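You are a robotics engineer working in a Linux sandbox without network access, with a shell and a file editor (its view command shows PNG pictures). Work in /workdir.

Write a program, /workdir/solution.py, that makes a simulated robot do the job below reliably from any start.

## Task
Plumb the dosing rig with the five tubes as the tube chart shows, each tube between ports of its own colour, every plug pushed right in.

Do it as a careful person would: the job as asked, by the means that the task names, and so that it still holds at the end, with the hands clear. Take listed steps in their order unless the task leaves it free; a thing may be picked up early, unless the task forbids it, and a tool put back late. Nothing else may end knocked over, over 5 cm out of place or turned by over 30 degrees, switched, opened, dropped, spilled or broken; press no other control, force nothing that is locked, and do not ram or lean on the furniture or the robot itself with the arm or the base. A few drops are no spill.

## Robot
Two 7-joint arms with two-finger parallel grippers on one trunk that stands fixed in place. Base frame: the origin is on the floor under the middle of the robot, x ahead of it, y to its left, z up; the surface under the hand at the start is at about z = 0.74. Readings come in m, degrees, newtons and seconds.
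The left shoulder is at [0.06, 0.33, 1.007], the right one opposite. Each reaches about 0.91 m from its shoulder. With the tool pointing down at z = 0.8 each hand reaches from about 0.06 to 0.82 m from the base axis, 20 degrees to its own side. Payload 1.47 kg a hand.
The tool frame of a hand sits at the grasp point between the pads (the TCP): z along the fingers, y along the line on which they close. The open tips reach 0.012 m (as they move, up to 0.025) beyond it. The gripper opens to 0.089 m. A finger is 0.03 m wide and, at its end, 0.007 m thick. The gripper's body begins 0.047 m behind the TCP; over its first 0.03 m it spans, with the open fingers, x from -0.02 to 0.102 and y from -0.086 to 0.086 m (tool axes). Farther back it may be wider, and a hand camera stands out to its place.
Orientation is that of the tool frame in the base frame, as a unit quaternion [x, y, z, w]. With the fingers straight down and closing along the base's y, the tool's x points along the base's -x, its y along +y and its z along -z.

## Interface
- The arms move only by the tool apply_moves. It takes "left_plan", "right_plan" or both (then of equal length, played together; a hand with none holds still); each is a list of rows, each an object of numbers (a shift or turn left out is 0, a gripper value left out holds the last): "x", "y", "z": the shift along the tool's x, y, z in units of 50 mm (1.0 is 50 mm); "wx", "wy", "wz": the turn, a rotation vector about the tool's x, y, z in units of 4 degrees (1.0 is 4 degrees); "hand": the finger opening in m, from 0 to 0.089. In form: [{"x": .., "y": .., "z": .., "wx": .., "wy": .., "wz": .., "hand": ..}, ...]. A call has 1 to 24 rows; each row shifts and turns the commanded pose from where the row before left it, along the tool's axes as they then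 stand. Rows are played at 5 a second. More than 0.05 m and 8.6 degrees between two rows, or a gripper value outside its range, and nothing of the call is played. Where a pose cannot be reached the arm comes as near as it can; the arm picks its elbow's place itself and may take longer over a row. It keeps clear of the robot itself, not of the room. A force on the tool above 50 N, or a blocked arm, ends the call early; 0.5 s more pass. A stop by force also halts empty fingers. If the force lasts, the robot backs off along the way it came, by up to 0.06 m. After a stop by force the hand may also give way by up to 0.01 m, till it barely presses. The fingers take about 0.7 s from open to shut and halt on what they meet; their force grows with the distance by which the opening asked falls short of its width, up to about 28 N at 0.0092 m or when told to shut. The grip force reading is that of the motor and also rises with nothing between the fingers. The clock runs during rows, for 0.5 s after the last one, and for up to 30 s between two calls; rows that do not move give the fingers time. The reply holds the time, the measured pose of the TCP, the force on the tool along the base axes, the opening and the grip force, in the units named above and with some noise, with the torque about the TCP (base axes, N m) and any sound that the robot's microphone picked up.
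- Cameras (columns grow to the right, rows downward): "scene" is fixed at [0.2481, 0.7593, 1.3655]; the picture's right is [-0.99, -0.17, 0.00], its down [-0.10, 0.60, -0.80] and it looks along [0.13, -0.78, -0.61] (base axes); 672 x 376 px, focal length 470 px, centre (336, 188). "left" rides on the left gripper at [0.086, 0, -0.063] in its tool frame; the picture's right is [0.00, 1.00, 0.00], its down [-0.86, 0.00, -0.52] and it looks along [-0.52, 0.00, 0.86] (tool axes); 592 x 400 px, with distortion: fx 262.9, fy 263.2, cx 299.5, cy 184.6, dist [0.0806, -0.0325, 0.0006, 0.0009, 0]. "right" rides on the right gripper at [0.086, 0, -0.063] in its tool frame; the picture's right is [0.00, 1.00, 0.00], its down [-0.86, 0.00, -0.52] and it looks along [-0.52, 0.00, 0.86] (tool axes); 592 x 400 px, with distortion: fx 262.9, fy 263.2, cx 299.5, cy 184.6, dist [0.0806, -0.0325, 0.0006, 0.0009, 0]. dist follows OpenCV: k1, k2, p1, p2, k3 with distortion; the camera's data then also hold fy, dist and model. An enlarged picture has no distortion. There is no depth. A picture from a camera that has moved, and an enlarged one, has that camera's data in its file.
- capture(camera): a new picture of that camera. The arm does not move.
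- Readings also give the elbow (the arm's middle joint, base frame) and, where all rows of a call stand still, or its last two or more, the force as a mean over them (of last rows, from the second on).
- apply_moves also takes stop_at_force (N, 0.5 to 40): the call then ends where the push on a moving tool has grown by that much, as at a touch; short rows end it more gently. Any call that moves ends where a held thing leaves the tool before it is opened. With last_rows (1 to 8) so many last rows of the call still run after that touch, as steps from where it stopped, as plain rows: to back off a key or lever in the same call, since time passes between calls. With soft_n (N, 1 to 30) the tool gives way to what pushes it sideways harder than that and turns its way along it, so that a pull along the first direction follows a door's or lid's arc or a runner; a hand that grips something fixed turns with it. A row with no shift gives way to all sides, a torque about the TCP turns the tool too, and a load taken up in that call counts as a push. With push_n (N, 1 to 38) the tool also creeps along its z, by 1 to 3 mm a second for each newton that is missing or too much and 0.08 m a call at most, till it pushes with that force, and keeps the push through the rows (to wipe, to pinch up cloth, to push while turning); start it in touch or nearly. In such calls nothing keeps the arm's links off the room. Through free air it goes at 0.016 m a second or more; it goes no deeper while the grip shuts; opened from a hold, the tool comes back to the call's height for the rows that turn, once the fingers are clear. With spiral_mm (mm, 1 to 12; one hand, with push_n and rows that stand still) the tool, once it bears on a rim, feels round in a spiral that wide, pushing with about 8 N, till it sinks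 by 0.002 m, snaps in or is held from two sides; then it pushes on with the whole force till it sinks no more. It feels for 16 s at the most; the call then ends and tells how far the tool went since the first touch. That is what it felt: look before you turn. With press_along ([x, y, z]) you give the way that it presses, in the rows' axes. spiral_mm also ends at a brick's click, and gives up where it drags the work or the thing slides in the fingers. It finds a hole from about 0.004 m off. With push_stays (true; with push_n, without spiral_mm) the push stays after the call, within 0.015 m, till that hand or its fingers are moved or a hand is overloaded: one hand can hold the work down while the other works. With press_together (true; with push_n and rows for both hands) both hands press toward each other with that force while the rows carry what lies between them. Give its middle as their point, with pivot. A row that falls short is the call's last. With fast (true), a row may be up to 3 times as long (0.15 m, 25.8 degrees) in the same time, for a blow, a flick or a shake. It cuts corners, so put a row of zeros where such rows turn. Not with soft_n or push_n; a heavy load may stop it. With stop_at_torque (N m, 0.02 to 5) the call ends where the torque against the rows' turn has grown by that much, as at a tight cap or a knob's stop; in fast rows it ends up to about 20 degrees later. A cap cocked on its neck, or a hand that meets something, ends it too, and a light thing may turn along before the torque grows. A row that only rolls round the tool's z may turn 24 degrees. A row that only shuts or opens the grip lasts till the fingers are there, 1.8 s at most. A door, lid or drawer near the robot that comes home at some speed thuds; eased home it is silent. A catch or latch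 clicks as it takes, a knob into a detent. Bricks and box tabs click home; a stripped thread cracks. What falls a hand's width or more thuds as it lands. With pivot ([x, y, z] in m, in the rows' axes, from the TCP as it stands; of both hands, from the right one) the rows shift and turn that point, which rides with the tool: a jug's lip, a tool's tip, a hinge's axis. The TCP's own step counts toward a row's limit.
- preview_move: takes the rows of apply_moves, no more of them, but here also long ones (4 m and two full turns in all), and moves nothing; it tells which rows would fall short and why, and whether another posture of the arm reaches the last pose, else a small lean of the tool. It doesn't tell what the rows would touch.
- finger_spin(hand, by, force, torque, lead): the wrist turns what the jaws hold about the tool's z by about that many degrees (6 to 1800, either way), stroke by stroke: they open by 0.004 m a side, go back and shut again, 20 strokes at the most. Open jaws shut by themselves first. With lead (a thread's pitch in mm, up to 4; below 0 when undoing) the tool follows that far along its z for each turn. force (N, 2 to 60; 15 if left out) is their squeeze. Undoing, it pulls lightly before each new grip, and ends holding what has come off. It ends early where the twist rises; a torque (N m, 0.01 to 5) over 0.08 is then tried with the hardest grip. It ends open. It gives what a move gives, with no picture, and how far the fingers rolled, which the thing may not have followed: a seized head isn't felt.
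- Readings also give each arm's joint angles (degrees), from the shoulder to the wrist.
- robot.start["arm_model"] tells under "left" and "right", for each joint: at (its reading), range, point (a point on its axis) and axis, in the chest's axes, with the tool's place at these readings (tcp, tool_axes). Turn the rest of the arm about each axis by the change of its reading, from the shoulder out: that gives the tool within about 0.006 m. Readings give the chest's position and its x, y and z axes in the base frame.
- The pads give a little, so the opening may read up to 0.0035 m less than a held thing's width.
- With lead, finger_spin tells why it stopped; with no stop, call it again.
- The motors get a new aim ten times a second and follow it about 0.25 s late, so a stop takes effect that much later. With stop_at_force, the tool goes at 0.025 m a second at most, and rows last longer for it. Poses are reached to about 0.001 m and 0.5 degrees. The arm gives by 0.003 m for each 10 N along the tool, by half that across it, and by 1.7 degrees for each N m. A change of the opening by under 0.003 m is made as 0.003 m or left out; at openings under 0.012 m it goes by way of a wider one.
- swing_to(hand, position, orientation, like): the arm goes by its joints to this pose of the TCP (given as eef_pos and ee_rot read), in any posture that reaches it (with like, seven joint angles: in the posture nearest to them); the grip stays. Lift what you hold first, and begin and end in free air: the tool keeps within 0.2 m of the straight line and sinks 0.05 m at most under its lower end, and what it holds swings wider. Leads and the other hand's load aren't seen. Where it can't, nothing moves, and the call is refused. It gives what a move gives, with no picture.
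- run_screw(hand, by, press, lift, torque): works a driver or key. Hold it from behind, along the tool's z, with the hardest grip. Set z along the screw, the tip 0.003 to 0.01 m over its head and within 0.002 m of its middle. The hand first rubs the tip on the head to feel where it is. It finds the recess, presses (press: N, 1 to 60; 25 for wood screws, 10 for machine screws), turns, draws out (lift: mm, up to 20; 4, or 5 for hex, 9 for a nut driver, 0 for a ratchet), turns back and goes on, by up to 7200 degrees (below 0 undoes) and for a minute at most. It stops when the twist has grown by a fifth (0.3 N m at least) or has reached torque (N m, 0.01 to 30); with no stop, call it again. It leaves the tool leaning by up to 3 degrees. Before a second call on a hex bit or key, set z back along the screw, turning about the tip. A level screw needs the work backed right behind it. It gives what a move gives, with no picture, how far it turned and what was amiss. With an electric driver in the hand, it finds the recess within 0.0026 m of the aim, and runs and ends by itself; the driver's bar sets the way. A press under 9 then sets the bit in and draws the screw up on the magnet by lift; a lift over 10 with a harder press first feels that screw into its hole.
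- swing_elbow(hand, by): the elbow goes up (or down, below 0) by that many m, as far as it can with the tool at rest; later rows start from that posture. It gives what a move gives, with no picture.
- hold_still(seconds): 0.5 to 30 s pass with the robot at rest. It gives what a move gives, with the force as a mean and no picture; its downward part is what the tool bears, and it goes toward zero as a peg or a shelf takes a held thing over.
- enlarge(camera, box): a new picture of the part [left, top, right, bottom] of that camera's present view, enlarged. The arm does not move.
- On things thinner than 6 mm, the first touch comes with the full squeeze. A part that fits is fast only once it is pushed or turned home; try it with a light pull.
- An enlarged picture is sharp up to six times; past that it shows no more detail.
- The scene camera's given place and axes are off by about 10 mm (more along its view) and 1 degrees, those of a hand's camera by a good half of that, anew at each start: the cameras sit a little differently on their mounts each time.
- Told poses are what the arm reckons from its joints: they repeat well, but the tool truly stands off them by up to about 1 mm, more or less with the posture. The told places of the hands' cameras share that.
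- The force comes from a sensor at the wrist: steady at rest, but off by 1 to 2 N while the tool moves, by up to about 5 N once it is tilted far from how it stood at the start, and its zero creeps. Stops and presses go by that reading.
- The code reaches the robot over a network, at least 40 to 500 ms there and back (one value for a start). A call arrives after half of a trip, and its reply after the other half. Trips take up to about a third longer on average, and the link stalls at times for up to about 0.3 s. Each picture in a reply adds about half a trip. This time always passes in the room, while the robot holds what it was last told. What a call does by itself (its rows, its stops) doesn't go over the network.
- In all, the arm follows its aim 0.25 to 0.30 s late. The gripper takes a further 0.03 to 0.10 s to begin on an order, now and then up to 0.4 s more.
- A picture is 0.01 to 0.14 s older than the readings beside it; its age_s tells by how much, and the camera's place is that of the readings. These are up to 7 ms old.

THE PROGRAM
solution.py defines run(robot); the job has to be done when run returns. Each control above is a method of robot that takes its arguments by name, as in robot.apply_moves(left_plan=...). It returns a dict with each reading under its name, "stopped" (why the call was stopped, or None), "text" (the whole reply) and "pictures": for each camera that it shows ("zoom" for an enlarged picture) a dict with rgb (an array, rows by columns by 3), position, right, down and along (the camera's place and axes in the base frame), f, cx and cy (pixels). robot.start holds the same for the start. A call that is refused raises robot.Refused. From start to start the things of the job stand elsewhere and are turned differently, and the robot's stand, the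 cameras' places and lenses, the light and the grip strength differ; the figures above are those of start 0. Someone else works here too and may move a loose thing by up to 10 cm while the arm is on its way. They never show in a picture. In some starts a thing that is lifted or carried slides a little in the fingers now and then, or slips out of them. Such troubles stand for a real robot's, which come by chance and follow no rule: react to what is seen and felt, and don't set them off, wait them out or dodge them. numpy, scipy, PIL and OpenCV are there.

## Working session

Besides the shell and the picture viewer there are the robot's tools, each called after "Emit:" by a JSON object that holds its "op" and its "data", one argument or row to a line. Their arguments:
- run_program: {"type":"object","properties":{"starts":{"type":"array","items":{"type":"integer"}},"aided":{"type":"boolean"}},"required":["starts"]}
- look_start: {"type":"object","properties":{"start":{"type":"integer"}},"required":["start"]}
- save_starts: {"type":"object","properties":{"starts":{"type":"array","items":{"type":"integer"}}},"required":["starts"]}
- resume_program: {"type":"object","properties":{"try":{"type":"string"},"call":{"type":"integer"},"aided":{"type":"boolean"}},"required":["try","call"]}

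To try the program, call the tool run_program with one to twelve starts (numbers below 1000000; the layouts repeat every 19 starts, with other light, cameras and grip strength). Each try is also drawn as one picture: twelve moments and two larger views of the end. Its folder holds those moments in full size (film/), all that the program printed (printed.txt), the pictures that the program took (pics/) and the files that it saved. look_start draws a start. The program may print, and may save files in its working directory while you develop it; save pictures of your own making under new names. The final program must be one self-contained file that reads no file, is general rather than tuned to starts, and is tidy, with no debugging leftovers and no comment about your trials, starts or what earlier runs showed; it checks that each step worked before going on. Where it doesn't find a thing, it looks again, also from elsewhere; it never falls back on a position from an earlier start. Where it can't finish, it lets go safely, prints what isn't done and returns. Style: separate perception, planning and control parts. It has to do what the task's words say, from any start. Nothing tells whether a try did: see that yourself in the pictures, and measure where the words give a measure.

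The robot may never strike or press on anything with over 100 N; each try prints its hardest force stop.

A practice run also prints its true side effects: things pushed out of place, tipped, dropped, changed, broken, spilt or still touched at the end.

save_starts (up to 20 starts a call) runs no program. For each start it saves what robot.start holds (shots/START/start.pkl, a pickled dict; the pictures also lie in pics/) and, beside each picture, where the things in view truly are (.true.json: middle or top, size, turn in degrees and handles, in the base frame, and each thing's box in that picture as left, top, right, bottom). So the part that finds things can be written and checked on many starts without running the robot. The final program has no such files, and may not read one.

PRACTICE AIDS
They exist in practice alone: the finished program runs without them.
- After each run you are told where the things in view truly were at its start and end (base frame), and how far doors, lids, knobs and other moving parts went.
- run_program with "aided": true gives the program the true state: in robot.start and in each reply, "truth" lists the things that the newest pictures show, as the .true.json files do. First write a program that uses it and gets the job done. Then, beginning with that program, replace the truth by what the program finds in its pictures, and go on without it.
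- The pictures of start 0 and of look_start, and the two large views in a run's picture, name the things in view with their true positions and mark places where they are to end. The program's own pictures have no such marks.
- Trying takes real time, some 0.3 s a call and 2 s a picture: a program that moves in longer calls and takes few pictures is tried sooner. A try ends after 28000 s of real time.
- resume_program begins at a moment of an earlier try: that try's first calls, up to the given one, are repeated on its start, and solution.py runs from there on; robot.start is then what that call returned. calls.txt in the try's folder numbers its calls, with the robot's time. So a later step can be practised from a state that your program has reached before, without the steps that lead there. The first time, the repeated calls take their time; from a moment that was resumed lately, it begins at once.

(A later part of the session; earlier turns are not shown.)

```bash
cd /workdir; ls; ls runs | tail -20; wc -l src/*.py dev/*.py; cat build.sh
```

```text
__pycache__
build.sh
dev
old
pics
runs
shots
solution.py
src
start0
010_start0
011_start9
012_start0
013_start0
014_start0
015_start0
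016_start0
017_start0
018_start1
018_start10
018_start14
018_start18
018_start3
018_start5
018_start7
018_start9
019_start0
019_start1
019_start3
019_start7
    57 src/dbg.py
   141 src/p0.py
   194 src/p1.py
    74 src/p1b.py
   271 src/p1c.py
   202 src/p2.py
   345 src/p2b.py
   139 src/p3.py
   141 src/p3b.py
    93 src/p4.py
    28 dev/aid.py
    40 dev/base.py
    21 dev/cam.py
  1600 dev/core.py
    35 dev/e1.py
    24 dev/e2.py
    20 dev/e3.py
    26 dev/e4.py
    35 dev/e5.py
    19 dev/e6.py
     6 dev/e7.py
    28 dev/kin.py
    30 dev/ld.py
    84 dev/lib.py
    12 dev/mont.py
    20 dev/notes.py
    11 dev/pics.py
     9 dev/shots.py
    15 dev/t1.py
    23 dev/t10.py
    14 dev/t11.py
    15 dev/t12.py
    19 dev/t13.py
    10 dev/t14.py
    33 dev/t15.py
    20 dev/t16.py
    15 dev/t17.py
    21 dev/t18.py
    16 dev/t19.py
    34 dev/t2.py
    17 dev/t3.py
    14 dev/t4.py
    20 dev/t5.py
    23 dev/t6.py
    14 dev/t7.py
    13 dev/t8.py
    17 dev/t9.py
    10 dev/tr.py
    63 dev/x.py
  4131 total
#!/bin/bash
cd /workdir
cat src/p0.py src/p1*.py src/p2*.py src/p3*.py src/p4.py > dev/core.py
if [ "$1" = final ]; then cp dev/core.py solution.py; else cat dev/core.py $1 src/dbg.py > solution.py; fi
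python3 -m py_compile solution.py && wc -l solution.py
```

```bash
cd /workdir; cat src/p0.py src/p1.py src/p1b.py
```

```text
"""Plumb the dosing rig: plug five tubes into the ports that the tube chart pairs.

The program repeats one cycle until every port is filled: survey the bench with the hand
cameras, choose a loose plug and its port, grip the plug across its body, stand it upright,
aim it by sight, push it home and check that it holds.

Parts: description of the equipment, perception, planning, control, and the job itself.
Lengths are in metres and angles in radians unless a name says otherwise.
"""
import itertools
from dataclasses import dataclass, field

import cv2
import numpy as np
from scipy.linalg import block_diag
from scipy.ndimage import map_coordinates
from scipy.optimize import least_squares
from scipy.spatial.distance import cdist
from scipy.spatial.transform import Rotation

# ======================================================================================
# The equipment
# ======================================================================================

TABLE_Z = 0.74
BENCH_COLOUR = np.array([1.13, 1.0, 0.77])              # red, green and blue under neutral light
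UP = np.array([0.0, 0.0, 1.0])
HANDS = ("left", "right")
SIDE = {"left": 1.0, "right": -1.0}
COLOURS = ("green", "blue", "yellow")

# The rig's own frame: origin on the bench under the middle of the pump's ports, x to the
# rig's back, y along the row toward the cleaner.
PORTS = (
    ("cleaner OUT", "green", (0.002, 0.210, 0.066)),
    ("water OUT", "blue", (0.002, 0.135, 0.066)),
    ("pump IN green", "green", (0.0, 0.063, 0.056)),
    ("pump IN blue", "blue", (0.0, 0.021, 0.056)),
    ("pump OUT green", "green", (0.0, -0.021, 0.056)),
    ("pump OUT blue", "blue", (0.0, -0.063, 0.056)),
    ("mixer IN green", "green", (0.014, -0.120, 0.040)),
    ("mixer IN blue", "blue", (0.014, -0.160, 0.040)),
    ("mixer OUT", "yellow", (0.014, -0.200, 0.040)),
    ("spray IN", "yellow", (0.006, -0.290, 0.080)),
)
PORT_NAME = [p[0] for p in PORTS]
PORT_COLOUR = [p[1] for p in PORTS]
PORT_PLACE = np.array([p[2] for p in PORTS])
CHART = ((0, 2), (1, 3), (4, 6), (5, 7), (8, 9))       # the tube chart, from OUT to IN
MATE = {a: b for pair in CHART for a, b in (pair, pair[::-1])}
RING_RADIUS = 0.0096                                    # middle of a port's coloured ring

# Solid parts of the bench in the rig's frame, as (low corner, high corner).
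RIG_BOXES = np.array([
    ((-0.028, 0.174, 0.0), (0.048, 0.246, 0.066)),      # cleaner
    ((-0.028, 0.103, 0.0), (0.048, 0.167, 0.066)),      # water
    ((-0.036, 0.100, 0.0), (0.052, 0.250, 0.006)),      # their trays
    ((-0.032, -0.086, 0.0), (0.068, 0.086, 0.056)),     # pump
    ((0.023, -0.062, 0.0), (0.062, 0.062, 0.066)),      # its knobs
    ((-0.018, -0.219, 0.0), (0.044, -0.101, 0.040)),    # mixer
    ((-0.012, -0.308, 0.0), (0.062, -0.272, 0.080)),    # spray head and post
    ((-0.024, -0.334, 0.0), (0.056, -0.246, 0.012)),    # spray tray
    ((0.090, -1.0, 0.0), (0.9, 1.0, 0.10)),             # the charts, leaning back
    ((0.130, -1.0, 0.0), (0.9, 1.0, 0.20)),
    ((0.170, -1.0, 0.0), (0.9, 1.0, 0.32)),
    ((-0.28, 0.355, 0.0), (0.2, 1.0, 0.025)),           # other work at both sides
    ((-0.07, 0.38, 0.0), (0.2, 1.0, 0.10)),
    ((-0.28, 0.52, 0.0), (0.2, 1.0, 0.10)),
    ((-0.28, -1.0, 0.0), (0.2, -0.46, 0.04)),
    ((-0.28, -1.0, 0.0), (0.2, -0.59, 0.10)),
])
BENCH_EDGE = -0.275                                     # x of the bench's front edge

# A plug, measured along its axis from the middle of its body toward the spigot.
BODY_HALF = 0.013
BODY_RADIUS = 0.0075
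COLLAR_END = -0.021
COLLAR_RADIUS = (0.0046, 0.0032)                        # at the body, at the tube
SPIGOT_END = 0.027
SPIGOT_RADIUS = 0.00275
TUBE_RADIUS = 0.0022
TUBE_LENGTH = 0.27

# A hand, in its tool frame.
CAMERA_PLACE = np.array([0.086, 0.0, -0.063])
CAMERA_AXES = Rotation.from_matrix(
    np.array([[0.0, 1.0, 0.0], [-0.857, 0.0, -0.515], [-0.515, 0.0, 0.857]]).T).as_matrix()
FINGER_TIP = 0.0255                                     # reach of nearly shut fingers past the TCP
FINGER_HALF = 0.015
WIDE_OPEN = 0.089


def finger_outline(opening):
    """Points on the skin of the two fingers, from the tips backward."""
    tip = FINGER_TIP - 0.0135 * (opening / WIDE_OPEN) ** 3
    sections = ((0.0, 0.007), (0.008, 0.007), (0.016, 0.007), (0.017, 0.013), (0.028, 0.014),
                (0.040, 0.016), (0.050, 0.022), (0.060, 0.033))
    return np.array([(x, side * (opening / 2 + y), tip - back)
                     for (back, thick), side in itertools.product(sections, (-1, 1))
                     for x, y in itertools.product(np.linspace(-FINGER_HALF, FINGER_HALF, 5), (0.0, thick))])


def body_outline(opening):
    """Points on the skin of the gripper's body and its camera."""
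    knuckle = 0.064 + 0.022 * opening / WIDE_OPEN
    sections = ((-0.047, 0.017, knuckle - 0.010), (-0.060, 0.019, knuckle), (-0.078, 0.024, 0.060),
                (-0.100, 0.033, 0.052), (-0.125, 0.038, 0.044), (-0.150, 0.040, 0.040))
    points = [(sx * x, sy * y, z) for z, x, y in sections for sx in (-1, 0, 1) for sy in np.linspace(-1, 1, 9)]
    points += itertools.product((-0.056,), (-0.017, 0.0, 0.017), (-0.080, -0.099, -0.118))
    points += itertools.product((0.078, 0.096, 0.115), (-0.022, 0.0, 0.022), (-0.052, -0.072, -0.092))
    return np.array(points + [(0.04, 0.0, -0.11), (0.06, 0.0, -0.095)])


def hand_outline(opening):
    return np.vstack([finger_outline(opening), body_outline(opening)])


def unit(v):
    v = np.asarray(v, float)
    return v / np.maximum(np.linalg.norm(v, axis=-1, keepdims=True), 1e-12)


def turn(vector):
    """Rotation matrix (or a stack of them) of a rotation vector."""
    return Rotation.from_rotvec(vector).as_matrix()


def turn_of(matrix):
    """Rotation vector (or a stack of them) of a rotation matrix."""
    return Rotation.from_matrix(matrix).as_rotvec()


def across(axis):
    """Two unit vectors square to an axis and to each other."""
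    first = unit(np.cross(axis, np.eye(3)[np.argmin(np.abs(axis))]))
    return first, np.cross(axis, first)


def angle_between(a, b):
    return float(np.arccos(np.clip(np.dot(unit(a), unit(b)), -1.0, 1.0)))


# ======================================================================================
# Perception
# ======================================================================================

class View:
    """One picture of a hand's camera. `gains` balance its colours, `mount` corrects its told place."""

    def __init__(self, picture, hand, opening, gains=1.0, mount=np.zeros(6)):
        self.hand, self.opening = hand, opening
        self.rgb = np.asarray(picture["rgb"])[:, :, :3]
        self.gains = np.float32(gains)
        self.height, self.width = self.rgb.shape[:2]
        self.told_position = np.array(picture["position"], float)
        axes = np.array([picture["right"], picture["down"], picture["along"]], float).T
        self.told_axes = Rotation.from_matrix(axes).as_matrix()
        self.focal = np.array([picture["f"], picture.get("fy", picture["f"])], float)
        self.centre = np.array([picture["cx"], picture["cy"]], float)
        self.dist = np.array(picture.get("dist", np.zeros(5)), float)
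        self._maps = {}
        self.set_mount(mount)

    def set_mount(self, mount):
        self.mount = mount
        self.position = self.told_position + self.told_axes @ mount[:3]
        self.axes = self.told_axes @ turn(mount[3:])

    def project(self, points):
        """Pixels of base-frame points; what lies behind or far aside lands off the picture."""
        local = (np.asarray(points) - self.position) @ self.axes
        xy = np.clip(local[..., :2] / np.maximum(local[..., 2:], 1e-3), -3.0, 3.0)
        x, y = xy[..., 0], xy[..., 1]
        r2 = np.minimum(x * x + y * y, 2.2)
        k1, k2, p1, p2, k3 = self.dist
        radial = 1 + r2 * (k1 + r2 * (k2 + r2 * k3))
        u = x * radial + 2 * p1 * x * y + p2 * (r2 + 2 * x * x)
        v = y * radial + 2 * p2 * x * y + p1 * (r2 + 2 * y * y)
        return np.stack([u, v], -1) * self.focal + self.centre

    def rays(self, pixels):
        pixels = np.asarray(pixels, float)
        flat = ((pixels - self.centre) / self.focal).reshape(-1, 1, 2)
        xy = cv2.undistortPoints(flat, np.eye(3), self.dist).reshape(-1, 2)
        return unit(np.c_[xy, np.ones(len(xy))] @ self.axes.T).reshape(pixels.shape[:-1] + (3,))

    def on_level(self, pixels, z):
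        rays = self.rays(pixels)
        return self.position + rays * (z - self.position[2]) / np.minimum(rays[..., 2:], -1e-3)

    def shows(self, pixels, border=0.0):
        u, v = pixels[..., 0], pixels[..., 1]
        return ((u >= border) & (v >= border)
                & (u <= self.width - 1 - border) & (v <= self.height - 1 - border))

    def pixel_size(self, point):
        """Length that one pixel covers at a point."""
        return max(float((point - self.position) @ self.axes[:, 2]), 0.02) / self.focal[0]

    def _map(self, key, make):
        if key not in self._maps:
            self._maps[key] = make()
        return self._maps[key]

    def tint(self, colour):
        """How strongly each pixel has a tube colour: about 0 for the bench, 1 for a plug."""
        def make():
            r, g, b = np.moveaxis(cv2.GaussianBlur(self.rgb * self.gains, (0, 0), 0.6), -1, 0)
            total = r + g + b + 30.0
            if colour == "green":
                return (g - 0.75 * r - 0.25 * b) / total / 0.24
            if colour == "blue":
                return ((b - r) / total + 0.09) / 0.33
            return ((np.minimum(r, g) - b) / total - 0.075) / 0.20
        return self._map(("tint", colour), make)

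    def solid_tint(self, colour):
        """The tint pressed into 0 (not that colour) to 1 (plainly that colour)."""
        return self._map(("solid", colour), lambda: np.clip((self.tint(colour) - 0.15) / 0.6, 0, 1))

    def unhidden(self):
        """1 where the picture shows the room, 0 where it shows the hand's own fingers."""
        def make():
            fingers = finger_outline(self.opening)
            pixels = self.project(self.told_position + (fingers - CAMERA_PLACE) @ CAMERA_AXES @ self.told_axes.T)
            mask = np.ones(self.rgb.shape[:2], np.float32)
            for side in (fingers[:, 1] < 0, fingers[:, 1] > 0):
                cv2.fillConvexPoly(mask, cv2.convexHull(np.int32(pixels[side])), 0.0)
            return cv2.erode(mask, np.ones((5, 5)))
        return self._map("unhidden", make)

    @staticmethod
    def sample(image, pixels):
        """Values of a map at pixels; 0 off the picture."""
        return map_coordinates(image, [pixels[..., 1], pixels[..., 0]], order=1)


def colour_gains(view):
    """Gains that give the bench, which fills much of a first picture, its usual colour."""
    bench = np.array([(x, y, TABLE_Z) for x in np.arange(0.30, 0.50, 0.01) for y in np.arange(-0.4, 0.4, 0.01)])
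    pixels = view.project(bench)
    columns, rows = np.int32(pixels[view.sample(view.unhidden(), pixels) > 0.99]).T
    colours = view.rgb[rows, columns] + 0.5
    ratios = colours / colours[:, 1:2]
    likely = (np.abs(np.log(ratios / BENCH_COLOUR)) < 0.22).all(1) & (colours[:, 1] > 50) & (colours[:, 0] < 250)
    return BENCH_COLOUR / np.median(ratios[likely], axis=0) if likely.sum() > 50 else np.ones(3)


def meet(origins, rays):
    """The point nearest to all of some rays."""
    planes = np.eye(3) - rays[:, :, None] * rays[:, None, :]
    return np.linalg.solve(planes.sum(0) + 1e-9 * np.eye(3), np.einsum("nij,nj->i", planes, origins))


# ---------------------------------------------------------------------------- the rig

def ring_marks(view):
    """(colour, pixel) of every coloured ring in a picture."""
    marks = []
    for colour, level in itertools.product(COLOURS, (0.25, 0.45)):
        mask = (view.tint(colour) > level).astype(np.uint8)
        contours, tree = cv2.findContours(mask, cv2.RETR_CCOMP, cv2.CHAIN_APPROX_NONE)
        for contour, links in zip(contours, [] if tree is None else tree[0]):
            if links[3] < 0 or len(contour) < 14:
                continue
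            centre, (minor, major), _ = cv2.fitEllipse(contour)
            size = major * view.pixel_size(view.on_level(centre, TABLE_Z + 0.06))
            fresh = all(c != colour or np.hypot(*(p - centre)) > 3 for c, p in marks)
            if minor > 0.45 * major and 0.012 < size < 0.028 and fresh:
                marks.append((colour, np.array(centre)))
    return marks


def rig_points(pose, local):
    """Base-frame places of rig-frame points, for a rig pose (x, y, z, yaw)."""
    return np.asarray(local) @ turn(UP * pose[3]).T + pose[:3]


def guess_rig(view):
    """The rig pose that explains most ring marks in a picture, or None if too few ports agree."""
    labels, places = [], []
    for (colour, pixel), port in itertools.product(ring_marks(view), range(len(PORTS))):
        if PORT_COLOUR[port] == colour:
            labels.append(port)
            places.append(view.on_level(pixel, TABLE_Z + PORT_PLACE[port, 2]))
    if not labels:
        return None
    labels, places = np.array(labels), np.array(places)
    best_score, best = 0.0, None
    for yaw in np.radians(np.arange(-40, 40.1, 1.0)):
        origins = places - PORT_PLACE[labels] @ turn(UP * yaw).T
        near = np.exp(-0.5 * (np.linalg.norm(origins[:, None] - origins, axis=-1) / 0.007) ** 2)
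        scores = sum(near[:, labels == port].max(1) for port in set(labels))
        k = int(np.argmax(scores))
        if scores[k] > best_score:
            best_score, best = scores[k], np.r_[near[k] @ origins / near[k].sum(), yaw]
    return best if best_score > 5.5 else None


def measure_ring(view, port, place, reach=0.006):
    """Middle of a port's ring in the level plane through `place`, or None.

    The ring is picked up along spokes from its expected middle, so part of it may be hidden.
    """
    angles = np.linspace(0, 2 * np.pi, 48, endpoint=False)
    spokes = np.c_[np.cos(angles), np.sin(angles), np.zeros(48)]
    tint = view.tint(PORT_COLOUR[port])

    def tint_at(points):
        return np.clip(view.sample(tint, view.project(points)), -0.2, 1.0)

    steps = np.arange(-reach, reach + 1e-6, 0.001)
    middles = place + np.array([(x, y, 0.0) for x in steps for y in steps])
    on, inner, outer = (tint_at(middles[:, None] + (RING_RADIUS + d) * spokes[::2])
                        for d in (0.0, -0.0032, 0.0032))
    middle = middles[np.argmax(np.clip(on - np.maximum(inner, outer), 0, 0.5).sum(1))]
    radius = RING_RADIUS
    offsets = np.linspace(-0.0034, 0.0034, 35)
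    for _ in range(2):
        points = middle + (radius + offsets)[None, :, None] * spokes[:, None]
        profile = tint_at(points)
        floor = np.maximum(profile[:, :2].mean(1), profile[:, -2:].mean(1))
        peak = profile.max(1) - floor
        weight = np.clip(profile - (floor + 0.35 * peak)[:, None], 0, None)
        found = radius + (weight @ offsets) / np.maximum(weight.sum(1), 1e-9)
        good = (peak > max(0.15, 0.55 * np.percentile(peak, 85))) & view.shows(view.project(points)).all(1)
        design = np.c_[spokes[:, :2], np.ones(48)]
        for limit in (0.0012, 0.0006, 0.0004):
            if good.sum() < 20:
                return None
            fit = np.linalg.lstsq(design[good], found[good], rcond=None)[0]
            good &= np.abs(design @ fit - found) < limit
        middle, radius = middle + [fit[0], fit[1], 0.0], fit[2]
    return middle if good.sum() >= 20 and abs(radius / RING_RADIUS - 1) < 0.12 else None



@dataclass
class Rig:
    """Where the rig stands, and the camera mount corrections found along with it."""
    pose: np.ndarray
    mounts: dict

    def place(self, local):
        return rig_points(self.pose, local)

    def local(self, points):
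        return (np.asarray(points) - self.pose[:3]) @ turn(UP * self.pose[3])

    def direction(self, local):
        return turn(UP * self.pose[3]) @ np.asarray(local, float)

    def port(self, port):
        return self.place(PORT_PLACE[port])

    def distance(self, points, boxes=RIG_BOXES):
        """Distance of points to the solid parts on the bench; below 0 inside them."""
        local = self.local(points)[..., None, :]
        outside = np.maximum(boxes[:, 0] - local, local - boxes[:, 1])
        return (np.linalg.norm(np.maximum(outside, 0), axis=-1) + np.minimum(outside.max(-1), 0)).min(-1)


def ring_sightings(view, pose, reach):
    """(port, pixel) of the rings that a picture shows near where a rig pose puts them."""
    sightings = []
    for port, place in enumerate(rig_points(pose, PORT_PLACE)):
        if view.shows(view.project(place)) and unit(view.position - place)[2] > 0.45:
            middle = measure_ring(view, port, place, reach)
            if middle is not None:
                sightings.append((port, view.project(middle)))
    return sightings


def calibrate(views):
    """Fit the rig's pose and both camera mounts to the rings in some pictures, or return None.

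    The arm stands a little off its told pose in every posture, so each picture also gets a
    small correction of its own, which it keeps.
    """
    guesses = [guess_rig(view) for view in views]
    known = [guess for guess in guesses if guess is not None]
    if not known:
        return None
    seen = [[] if guess is None else ring_sightings(view, guess, 0.008) for view, guess in zip(views, guesses)]
    spread = np.r_[0.01, 0.01, 0.01, np.tile([0.005] * 3 + [0.008] * 3, 2),
                   np.tile([0.0008] * 3 + [0.003] * 3, len(views))]

    def unpack(x):
        values = x * spread
        mounts = dict(zip(HANDS, values[3:15].reshape(2, 6)))
        for view, own in zip(views, values[15:].reshape(-1, 6)):
            view.set_mount(mounts[view.hand] + own)
        return Rig(np.array([values[0], values[1], TABLE_Z, values[2]]), mounts)

    def misfit(x):
        places = unpack(x).place(PORT_PLACE)
        errors = np.concatenate([(view.project(places[[port for port, _ in found]]) - [pixel for _, pixel in found]).ravel()
                                 for view, found in zip(views, seen) if found]) / 0.25
        return np.r_[x[3:], errors / (1 + (errors / 3) ** 2) ** 0.25]

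    x = np.r_[np.median(known, axis=0)[[0, 1, 3]] / spread[:3], np.zeros(len(spread) - 3)]
    for _ in range(2):
        if sum(map(len, seen)) < 8:
            return None
        x = least_squares(misfit, x, max_nfev=12).x
        seen = [ring_sightings(view, unpack(x).pose, 0.003) for view in views]
    if sum(map(len, seen)) < 8 or np.median(np.abs(misfit(x)[len(x) - 3:])) > 2.0:
        return None
    return unpack(x)
```

```bash
cd /workdir; cat src/p1c.py
```

```text
# ---------------------------------------------------------------------------- plugs

@dataclass(eq=False)
class Plug:
    """A plug: the middle of its body, and its axis toward the spigot."""
    colour: str
    centre: np.ndarray
    axis: np.ndarray
    match: float = 0.0              # how well the pictures show it, up to 1
    port: int = None                # the port it stands in
    partner: "Plug" = None          # the plug at the tube's other end
    tube: np.ndarray = None         # points along the tube, from this end
    covered: np.ndarray = None      # for each of them, whether something lies on it

    def at(self, along):
        return self.centre + np.multiply.outer(along, self.axis)


def contour_table():
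    """Where a plug's colour ends, as seen from one side. Each row holds a point (along, radius,
    angle from the eye's side), the way out of the colour (along, radially), and the range of
    cosines between the axis and the way to the eye in which that edge shows."""
    rows = []
    rim, body = BODY_HALF - 0.0003, BODY_RADIUS - 0.0002
    for side in (-1, 1):
        rows += [(along, body, side * np.pi / 2, 0, 1, -1, 1) for along in np.linspace(-0.010, 0.010, 4)]
        for angle, end in itertools.product(side * np.array([0.45, 0.8, 1.15]), (-1, 1)):
            rows.append((end * rim, body - 0.0003, angle, 0.7 * end, 0.7, *sorted((0, -end))))
            rows.append((end * rim, body - 0.0003, np.pi - angle, 0.7 * end, 0.7, *sorted((0, end))))
        rows += [(-BODY_HALF, COLLAR_RADIUS[0], side * angle, -0.7, -0.7, -1, -0.2) for angle in (0.3, 0.9)]
        rows += [(-BODY_HALF - back, COLLAR_RADIUS[0] - 0.175 * back, side * np.pi / 2, 0, -1, -1, -0.65)
                 for back in (0.0015, 0.0035)]
        rows.append((COLLAR_END, TUBE_RADIUS, side * 0.3, 0.7, 0.7, -1, 0.3))
    return np.array(rows).T


CONTOUR = contour_table()


def plug_match(view, colour, centres, axes, band):
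    """How well a picture shows plugs at some poses: near 1 for a good fit, 0 for none."""
    def tint_at(points):
        return view.sample(view.solid_tint(colour), view.project(points))

    along, radius, angle, out_along, out_radially, low, high = CONTOUR
    sight = unit(view.position - centres)
    lateral = unit(np.cross(axes, sight))
    radial = np.sin(angle)[:, None] * lateral[:, None] + np.cos(angle)[:, None] * np.cross(lateral, axes)[:, None]
    cosine = np.sum(axes * sight, 1, keepdims=True)
    shown = (cosine >= low) & (cosine <= high)
    pixels, outward = (view.project(centres[:, None] + (along + d * out_along)[:, None] * axes[:, None]
                                    + (radius + d * out_radially)[:, None] * radial) for d in (0.0, band))
    step = outward - pixels
    contrast = sum(np.sign(-d) * view.sample(view.solid_tint(colour), pixels + d * step) for d in (-1, -0.4, 0.4, 1))
    edge = 0.5 * (contrast * shown).sum(1) / shown.sum(1)

    line = tint_at(centres[:, None] + np.array([-0.031, -0.027, -0.019, -0.0175, -0.005, 0.0, 0.005, 0.023, 0.027,
                                                0.031])[:, None] * axes[:, None])
    side_on = np.clip(2.5 * (0.9 - np.abs(cosine[:, 0])), 0, 1)
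    ends = 0.2 * (line[:, :2].mean(1) - line[:, 7:].mean(1)) - 0.15 * line[:, 2:4].mean(1)
    return np.clip((1 - 0.15 * side_on) * edge + side_on * ends - 0.3 * (1 - line[:, 4:7].min(1)), 0, None)


def witnesses(views, point):
    """Those of some survey pictures that have a point in free view."""
    return [view for view in views if view.shows(view.project(point), 8)
            and view.sample(view.unhidden(), view.project(point[None]))[0] > 0.99]


def lowest_allowed(axes):
    """Height of the middle of a plug that rests on the bench with its axis so."""
    dip, level = -axes[..., 2], np.hypot(axes[..., 0], axes[..., 1])
    return TABLE_Z + np.maximum(SPIGOT_END * dip + SPIGOT_RADIUS * level,
                                BODY_HALF * np.abs(dip) + BODY_RADIUS * level)


def search_plug(views, plug, spread, trust=0.004, rounds=10, count=120):
    """The pose near a guess that fits some pictures best.

    Each row of `spread` is a way in which the guess may be off: a shift and a change of the
    axis. `trust` is the match that it costs to be off by one such row.
    """
    random = np.random.default_rng(0)
    mean, shape = np.zeros(len(spread)), np.eye(len(spread))
    finest = [max(0.0004, 1.3 * view.pixel_size(plug.centre)) for view in views]
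    for step in range(rounds):
        x = mean + random.normal(size=(count, len(spread))) @ shape
        centres, axes = plug.centre + x @ spread[:, :3], unit(plug.axis + x @ spread[:, 3:])
        band = 0.0025 * 0.72 ** step
        match = np.mean([plug_match(view, plug.colour, centres, axes, max(band, least))
                         for view, least in zip(views, finest)], 0)
        sunk = np.clip(lowest_allowed(axes) - 0.0005 - centres[:, 2], 0, 0.01) * (centres[:, 2] > TABLE_Z)
        best = np.argsort(trust * (x * x).sum(1) + 30 * sunk - match)[:count // 8]
        shape = np.linalg.cholesky(0.8 * np.cov(x[best].T) + 0.2 * shape.T @ shape).T
        mean = x[best].mean(0)
    return Plug(plug.colour, plug.centre + mean @ spread[:, :3], unit(plug.axis + mean @ spread[:, 3:]),
                float(match[best].mean()))


def pose_spread(shifts, tilts):
    """A spread for search_plug, from rows of shifts and rows of changes of the axis."""
    return block_diag(np.array(shifts), np.array(tilts))


def body_marks(view, colour):
    """Pixels in the middle of coloured patches that are as thick as a plug's body."""
    mask = cv2.morphologyEx(np.uint8(view.tint(colour) > 0.45), cv2.MORPH_CLOSE, np.ones((2, 2)))
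    depth = cv2.GaussianBlur(cv2.distanceTransform(mask, cv2.DIST_L2, 5), (0, 0), 1.5)
    rows, columns = np.nonzero((depth >= cv2.dilate(depth, np.ones((7, 7)))) & (depth > 1.8))
    marks = []
    for pixel, half_width in zip(np.c_[columns, rows], depth[rows, columns]):
        if 0.0032 < half_width * view.pixel_size(view.on_level(pixel, TABLE_Z)) < 0.014:
            marks.append(pixel)
    return np.array(marks, float).reshape(-1, 2)


def plug_candidates(views, colour, rig):
    """Places where two pictures agree on a plug's body, or one shows it on the bench."""
    marks = [body_marks(view, colour) for view in views]
    places, lines = [], []
    for view, pixels in zip(views, marks):
        for pixel in pixels:
            lines.append((view, view.rays(pixel)))
            places.append(view.on_level(pixel, TABLE_Z + BODY_RADIUS))
    crossings = []
    for (first, ray), (second, other) in itertools.combinations(lines, 2):
        gap = abs(unit(np.cross(ray, other)) @ (first.position - second.position))
        if first is not second and gap < 0.005:
            crossings.append(meet(np.array([first.position, second.position]), np.array([ray, other])))
    kept = []
    for place in crossings + places:
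        x, y, z = rig.local(place)
        if (-0.34 < x < 0.12 and -0.6 < y < 0.5 and z < 0.16 and (z > 0.0 or x < BENCH_EDGE and z > -0.08)
                and rig.distance(place, RIG_BOXES[:8]) > 0.002
                and all(np.linalg.norm(place - other) > 0.005 for other in kept)):
            kept.append(place)
    return kept


DIRECTIONS = np.array([(np.cos(dip) * np.cos(a), np.cos(dip) * np.sin(a), -np.sin(dip))
                       for dip, count in zip(np.radians([-20, 0, 20, 40, 60, 80]), (12, 24, 20, 16, 12, 4))
                       for a in np.arange(count) * 2 * np.pi / count])


def find_loose_plugs(views, colour, rig, known, most):
    """Up to `most` plugs of a colour, apart from some known ones."""
    guesses = []
    for place in plug_candidates(views, colour, rig):
        seen = witnesses(views, place)
        if seen and all(np.linalg.norm(place - plug.centre) > 0.012 for plug in known):
            centres = np.tile(place, (len(DIRECTIONS), 1))
            match = np.mean([plug_match(view, colour, centres, DIRECTIONS, 0.003) for view in seen], 0)
            guesses.append(Plug(colour, place, DIRECTIONS[np.argmax(match)], match.max()))
    found = []
    for guess in sorted(guesses, key=lambda plug: -plug.match)[:30]:
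        if guess.match > 0.15 and all(np.linalg.norm(guess.centre - plug.centre) > 0.012 or plug.match < 0.55
                                      for plug in found):
            seen = witnesses(views, guess.centre)
            shifts = np.diag([0.003, 0.003, 0.003 if len(seen) > 1 else 0.0005])
            tries = [search_plug(seen, Plug(colour, guess.centre, sense * guess.axis),
                                 pose_spread(shifts, 0.25 * np.array(across(guess.axis))), rounds=7, count=64)
                     for sense in (1, -1)]
            found.append(max(tries, key=lambda plug: plug.match))
            found[-1].match *= 1.0 if len(seen) > 1 else 0.7
    plugs = []
    for plug in sorted(found, key=lambda plug: -plug.match):
        if plug.match > 0.35 and all(np.linalg.norm(plug.centre - other.centre) > 0.0135 for other in known + plugs):
            plugs.append(plug)
    return plugs[:most]


def plug_in_port(views, rig, port):
    """The plug as it stands in a port, at the height that fits best; its match is low if none does."""
    centres = rig.port(port) + np.multiply.outer(BODY_HALF + np.arange(-0.003, 0.015, 0.001), UP)
    seen = witnesses(views, centres[3])
    if not seen:
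        return Plug(PORT_COLOUR[port], centres[3], -UP, 0.0, port)
    axes = np.tile(-UP, (len(centres), 1))
    match = np.mean([plug_match(view, PORT_COLOUR[port], centres, axes, max(0.001, 1.5 * view.pixel_size(centres[0])))
                     for view in seen], 0)
    return Plug(PORT_COLOUR[port], centres[np.argmax(match)], -UP, float(match.max()), port)


# ---------------------------------------------------------------------------- tubes

TRACE_STEP = 0.006


def tube_evidence(view, colour):
    """Per pixel: above 0 on a tube of a colour, most along its middle; 0 if hidden; else below."""
    own = view.solid_tint(colour)
    other = np.max([view.solid_tint(c) for c in COLOURS if c != colour], 0)
    middle = cv2.GaussianBlur(own, (0, 0), 1.0) + 0.5 * cv2.GaussianBlur(own, (0, 0), 2.5)
    return (np.minimum(middle, 1.0) - 0.5 * (1 - other)) * view.unhidden()


def trace_tube(evidence, first, last, rig, width=140):
    """The likeliest course of a tube between two plugs and its mean score; a beam search."""
    random = np.random.default_rng(0)
    steps = round(TUBE_LENGTH / TRACE_STEP)
    paths, headings, scores = first.at([COLLAR_END])[None], -first.axis[None], np.zeros(1)
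    goal = last.at(COLLAR_END)
    best_score, best = -np.inf, None
    for step in range(1, steps + 2):
        parents = np.repeat(np.arange(len(paths)), max(8, 8 * width // len(paths)))
        wobble = random.normal(size=(len(parents), 3)) * random.choice([0.08, 0.25], (len(parents), 1))
        points = paths[parents, -1] + TRACE_STEP * unit(headings[parents] + wobble)
        on_bench = rig.local(points)[:, 0] > BENCH_EDGE
        points[on_bench, 2] = np.maximum(points[on_bench, 2], TABLE_Z + TUBE_RADIUS)
        heading = unit(points - paths[parents, -1])
        gain = sum(view.sample(image, view.project(points)) for view, image in evidence) / 3
        score = scores[parents] + gain - 4.0 * np.sum((heading - headings[parents]) ** 2, 1)
        distance = np.linalg.norm(points - goal, axis=1)
        if step >= steps - 1:
            final = (score - (distance / 0.004) ** 2 - 3.0 * np.sum((heading - last.axis) ** 2, 1)) / step
            k = int(np.argmax(final))
            if final[k] > best_score:
                best_score, best = final[k], np.vstack([paths[parents[k]], points[k]])
        late = np.clip(distance - (steps + 1 - step) * TRACE_STEP, 0, None)
        order = np.argsort((late / 0.003) ** 2 - score)
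        cells = np.round(points[order] / 0.0015).astype(np.int64) @ [1 << 40, 1 << 20, 1]
        keep = order[np.sort(np.unique(cells, return_index=True)[1])[:width]]
        paths = np.concatenate([paths[parents[keep]], points[keep, None]], 1)
        headings, scores = heading[keep], score[keep]
    return best, float(best_score)


def link_plugs(views, plugs, rig):
    """Trace the tubes between plugs of one colour and pair the plugs by them."""
    evidence = [(view, tube_evidence(view, plugs[0].colour)) for view in views]
    links = []
    for first, last in itertools.combinations(plugs, 2):
        if np.linalg.norm(first.at(COLLAR_END) - last.at(COLLAR_END)) < TUBE_LENGTH + 0.01:
            links.append((first, last, *trace_tube(evidence, first, last, rig)))
    choices = [[link] for link in links]
    choices += [pair for pair in itertools.combinations(links, 2) if len({*pair[0][:2], *pair[1][:2]}) == 4]
    for first, last, tube, score in max(choices, key=lambda c: sum(link[3] for link in c), default=[]):
        if score > 0.0:
            first.partner, first.tube = last, tube
            last.partner, last.tube = first, tube[::-1]
            first.score = last.score = score
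    return links


def mark_covers(views, plugs):
    """Note where something of another colour lies on each tube."""
    for plug in plugs:
        if plug.tube is not None:
            votes = 0.0
            for view in views:
                pixels = view.project(plug.tube)
                tints = {c: view.sample(view.solid_tint(c), pixels) for c in COLOURS}
                own = tints.pop(plug.colour)
                votes = votes + np.max(list(tints.values()), 0) - own
            plug.covered = votes > 0.0


def survey_plugs(views, rig):
    """Every plug that some survey pictures show, with its tube."""
    plugs = []
    for colour in COLOURS:
        ports = [port for port in range(len(PORTS)) if PORT_COLOUR[port] == colour]
        found = [plug for plug in (plug_in_port(views, rig, port) for port in ports) if plug.match > 0.3]
        found += find_loose_plugs(views, colour, rig, found, len(ports) - len(found))
        if found:
            link_plugs(views, found, rig)
        plugs += found
    mark_covers(views, plugs)
    return plugs
```

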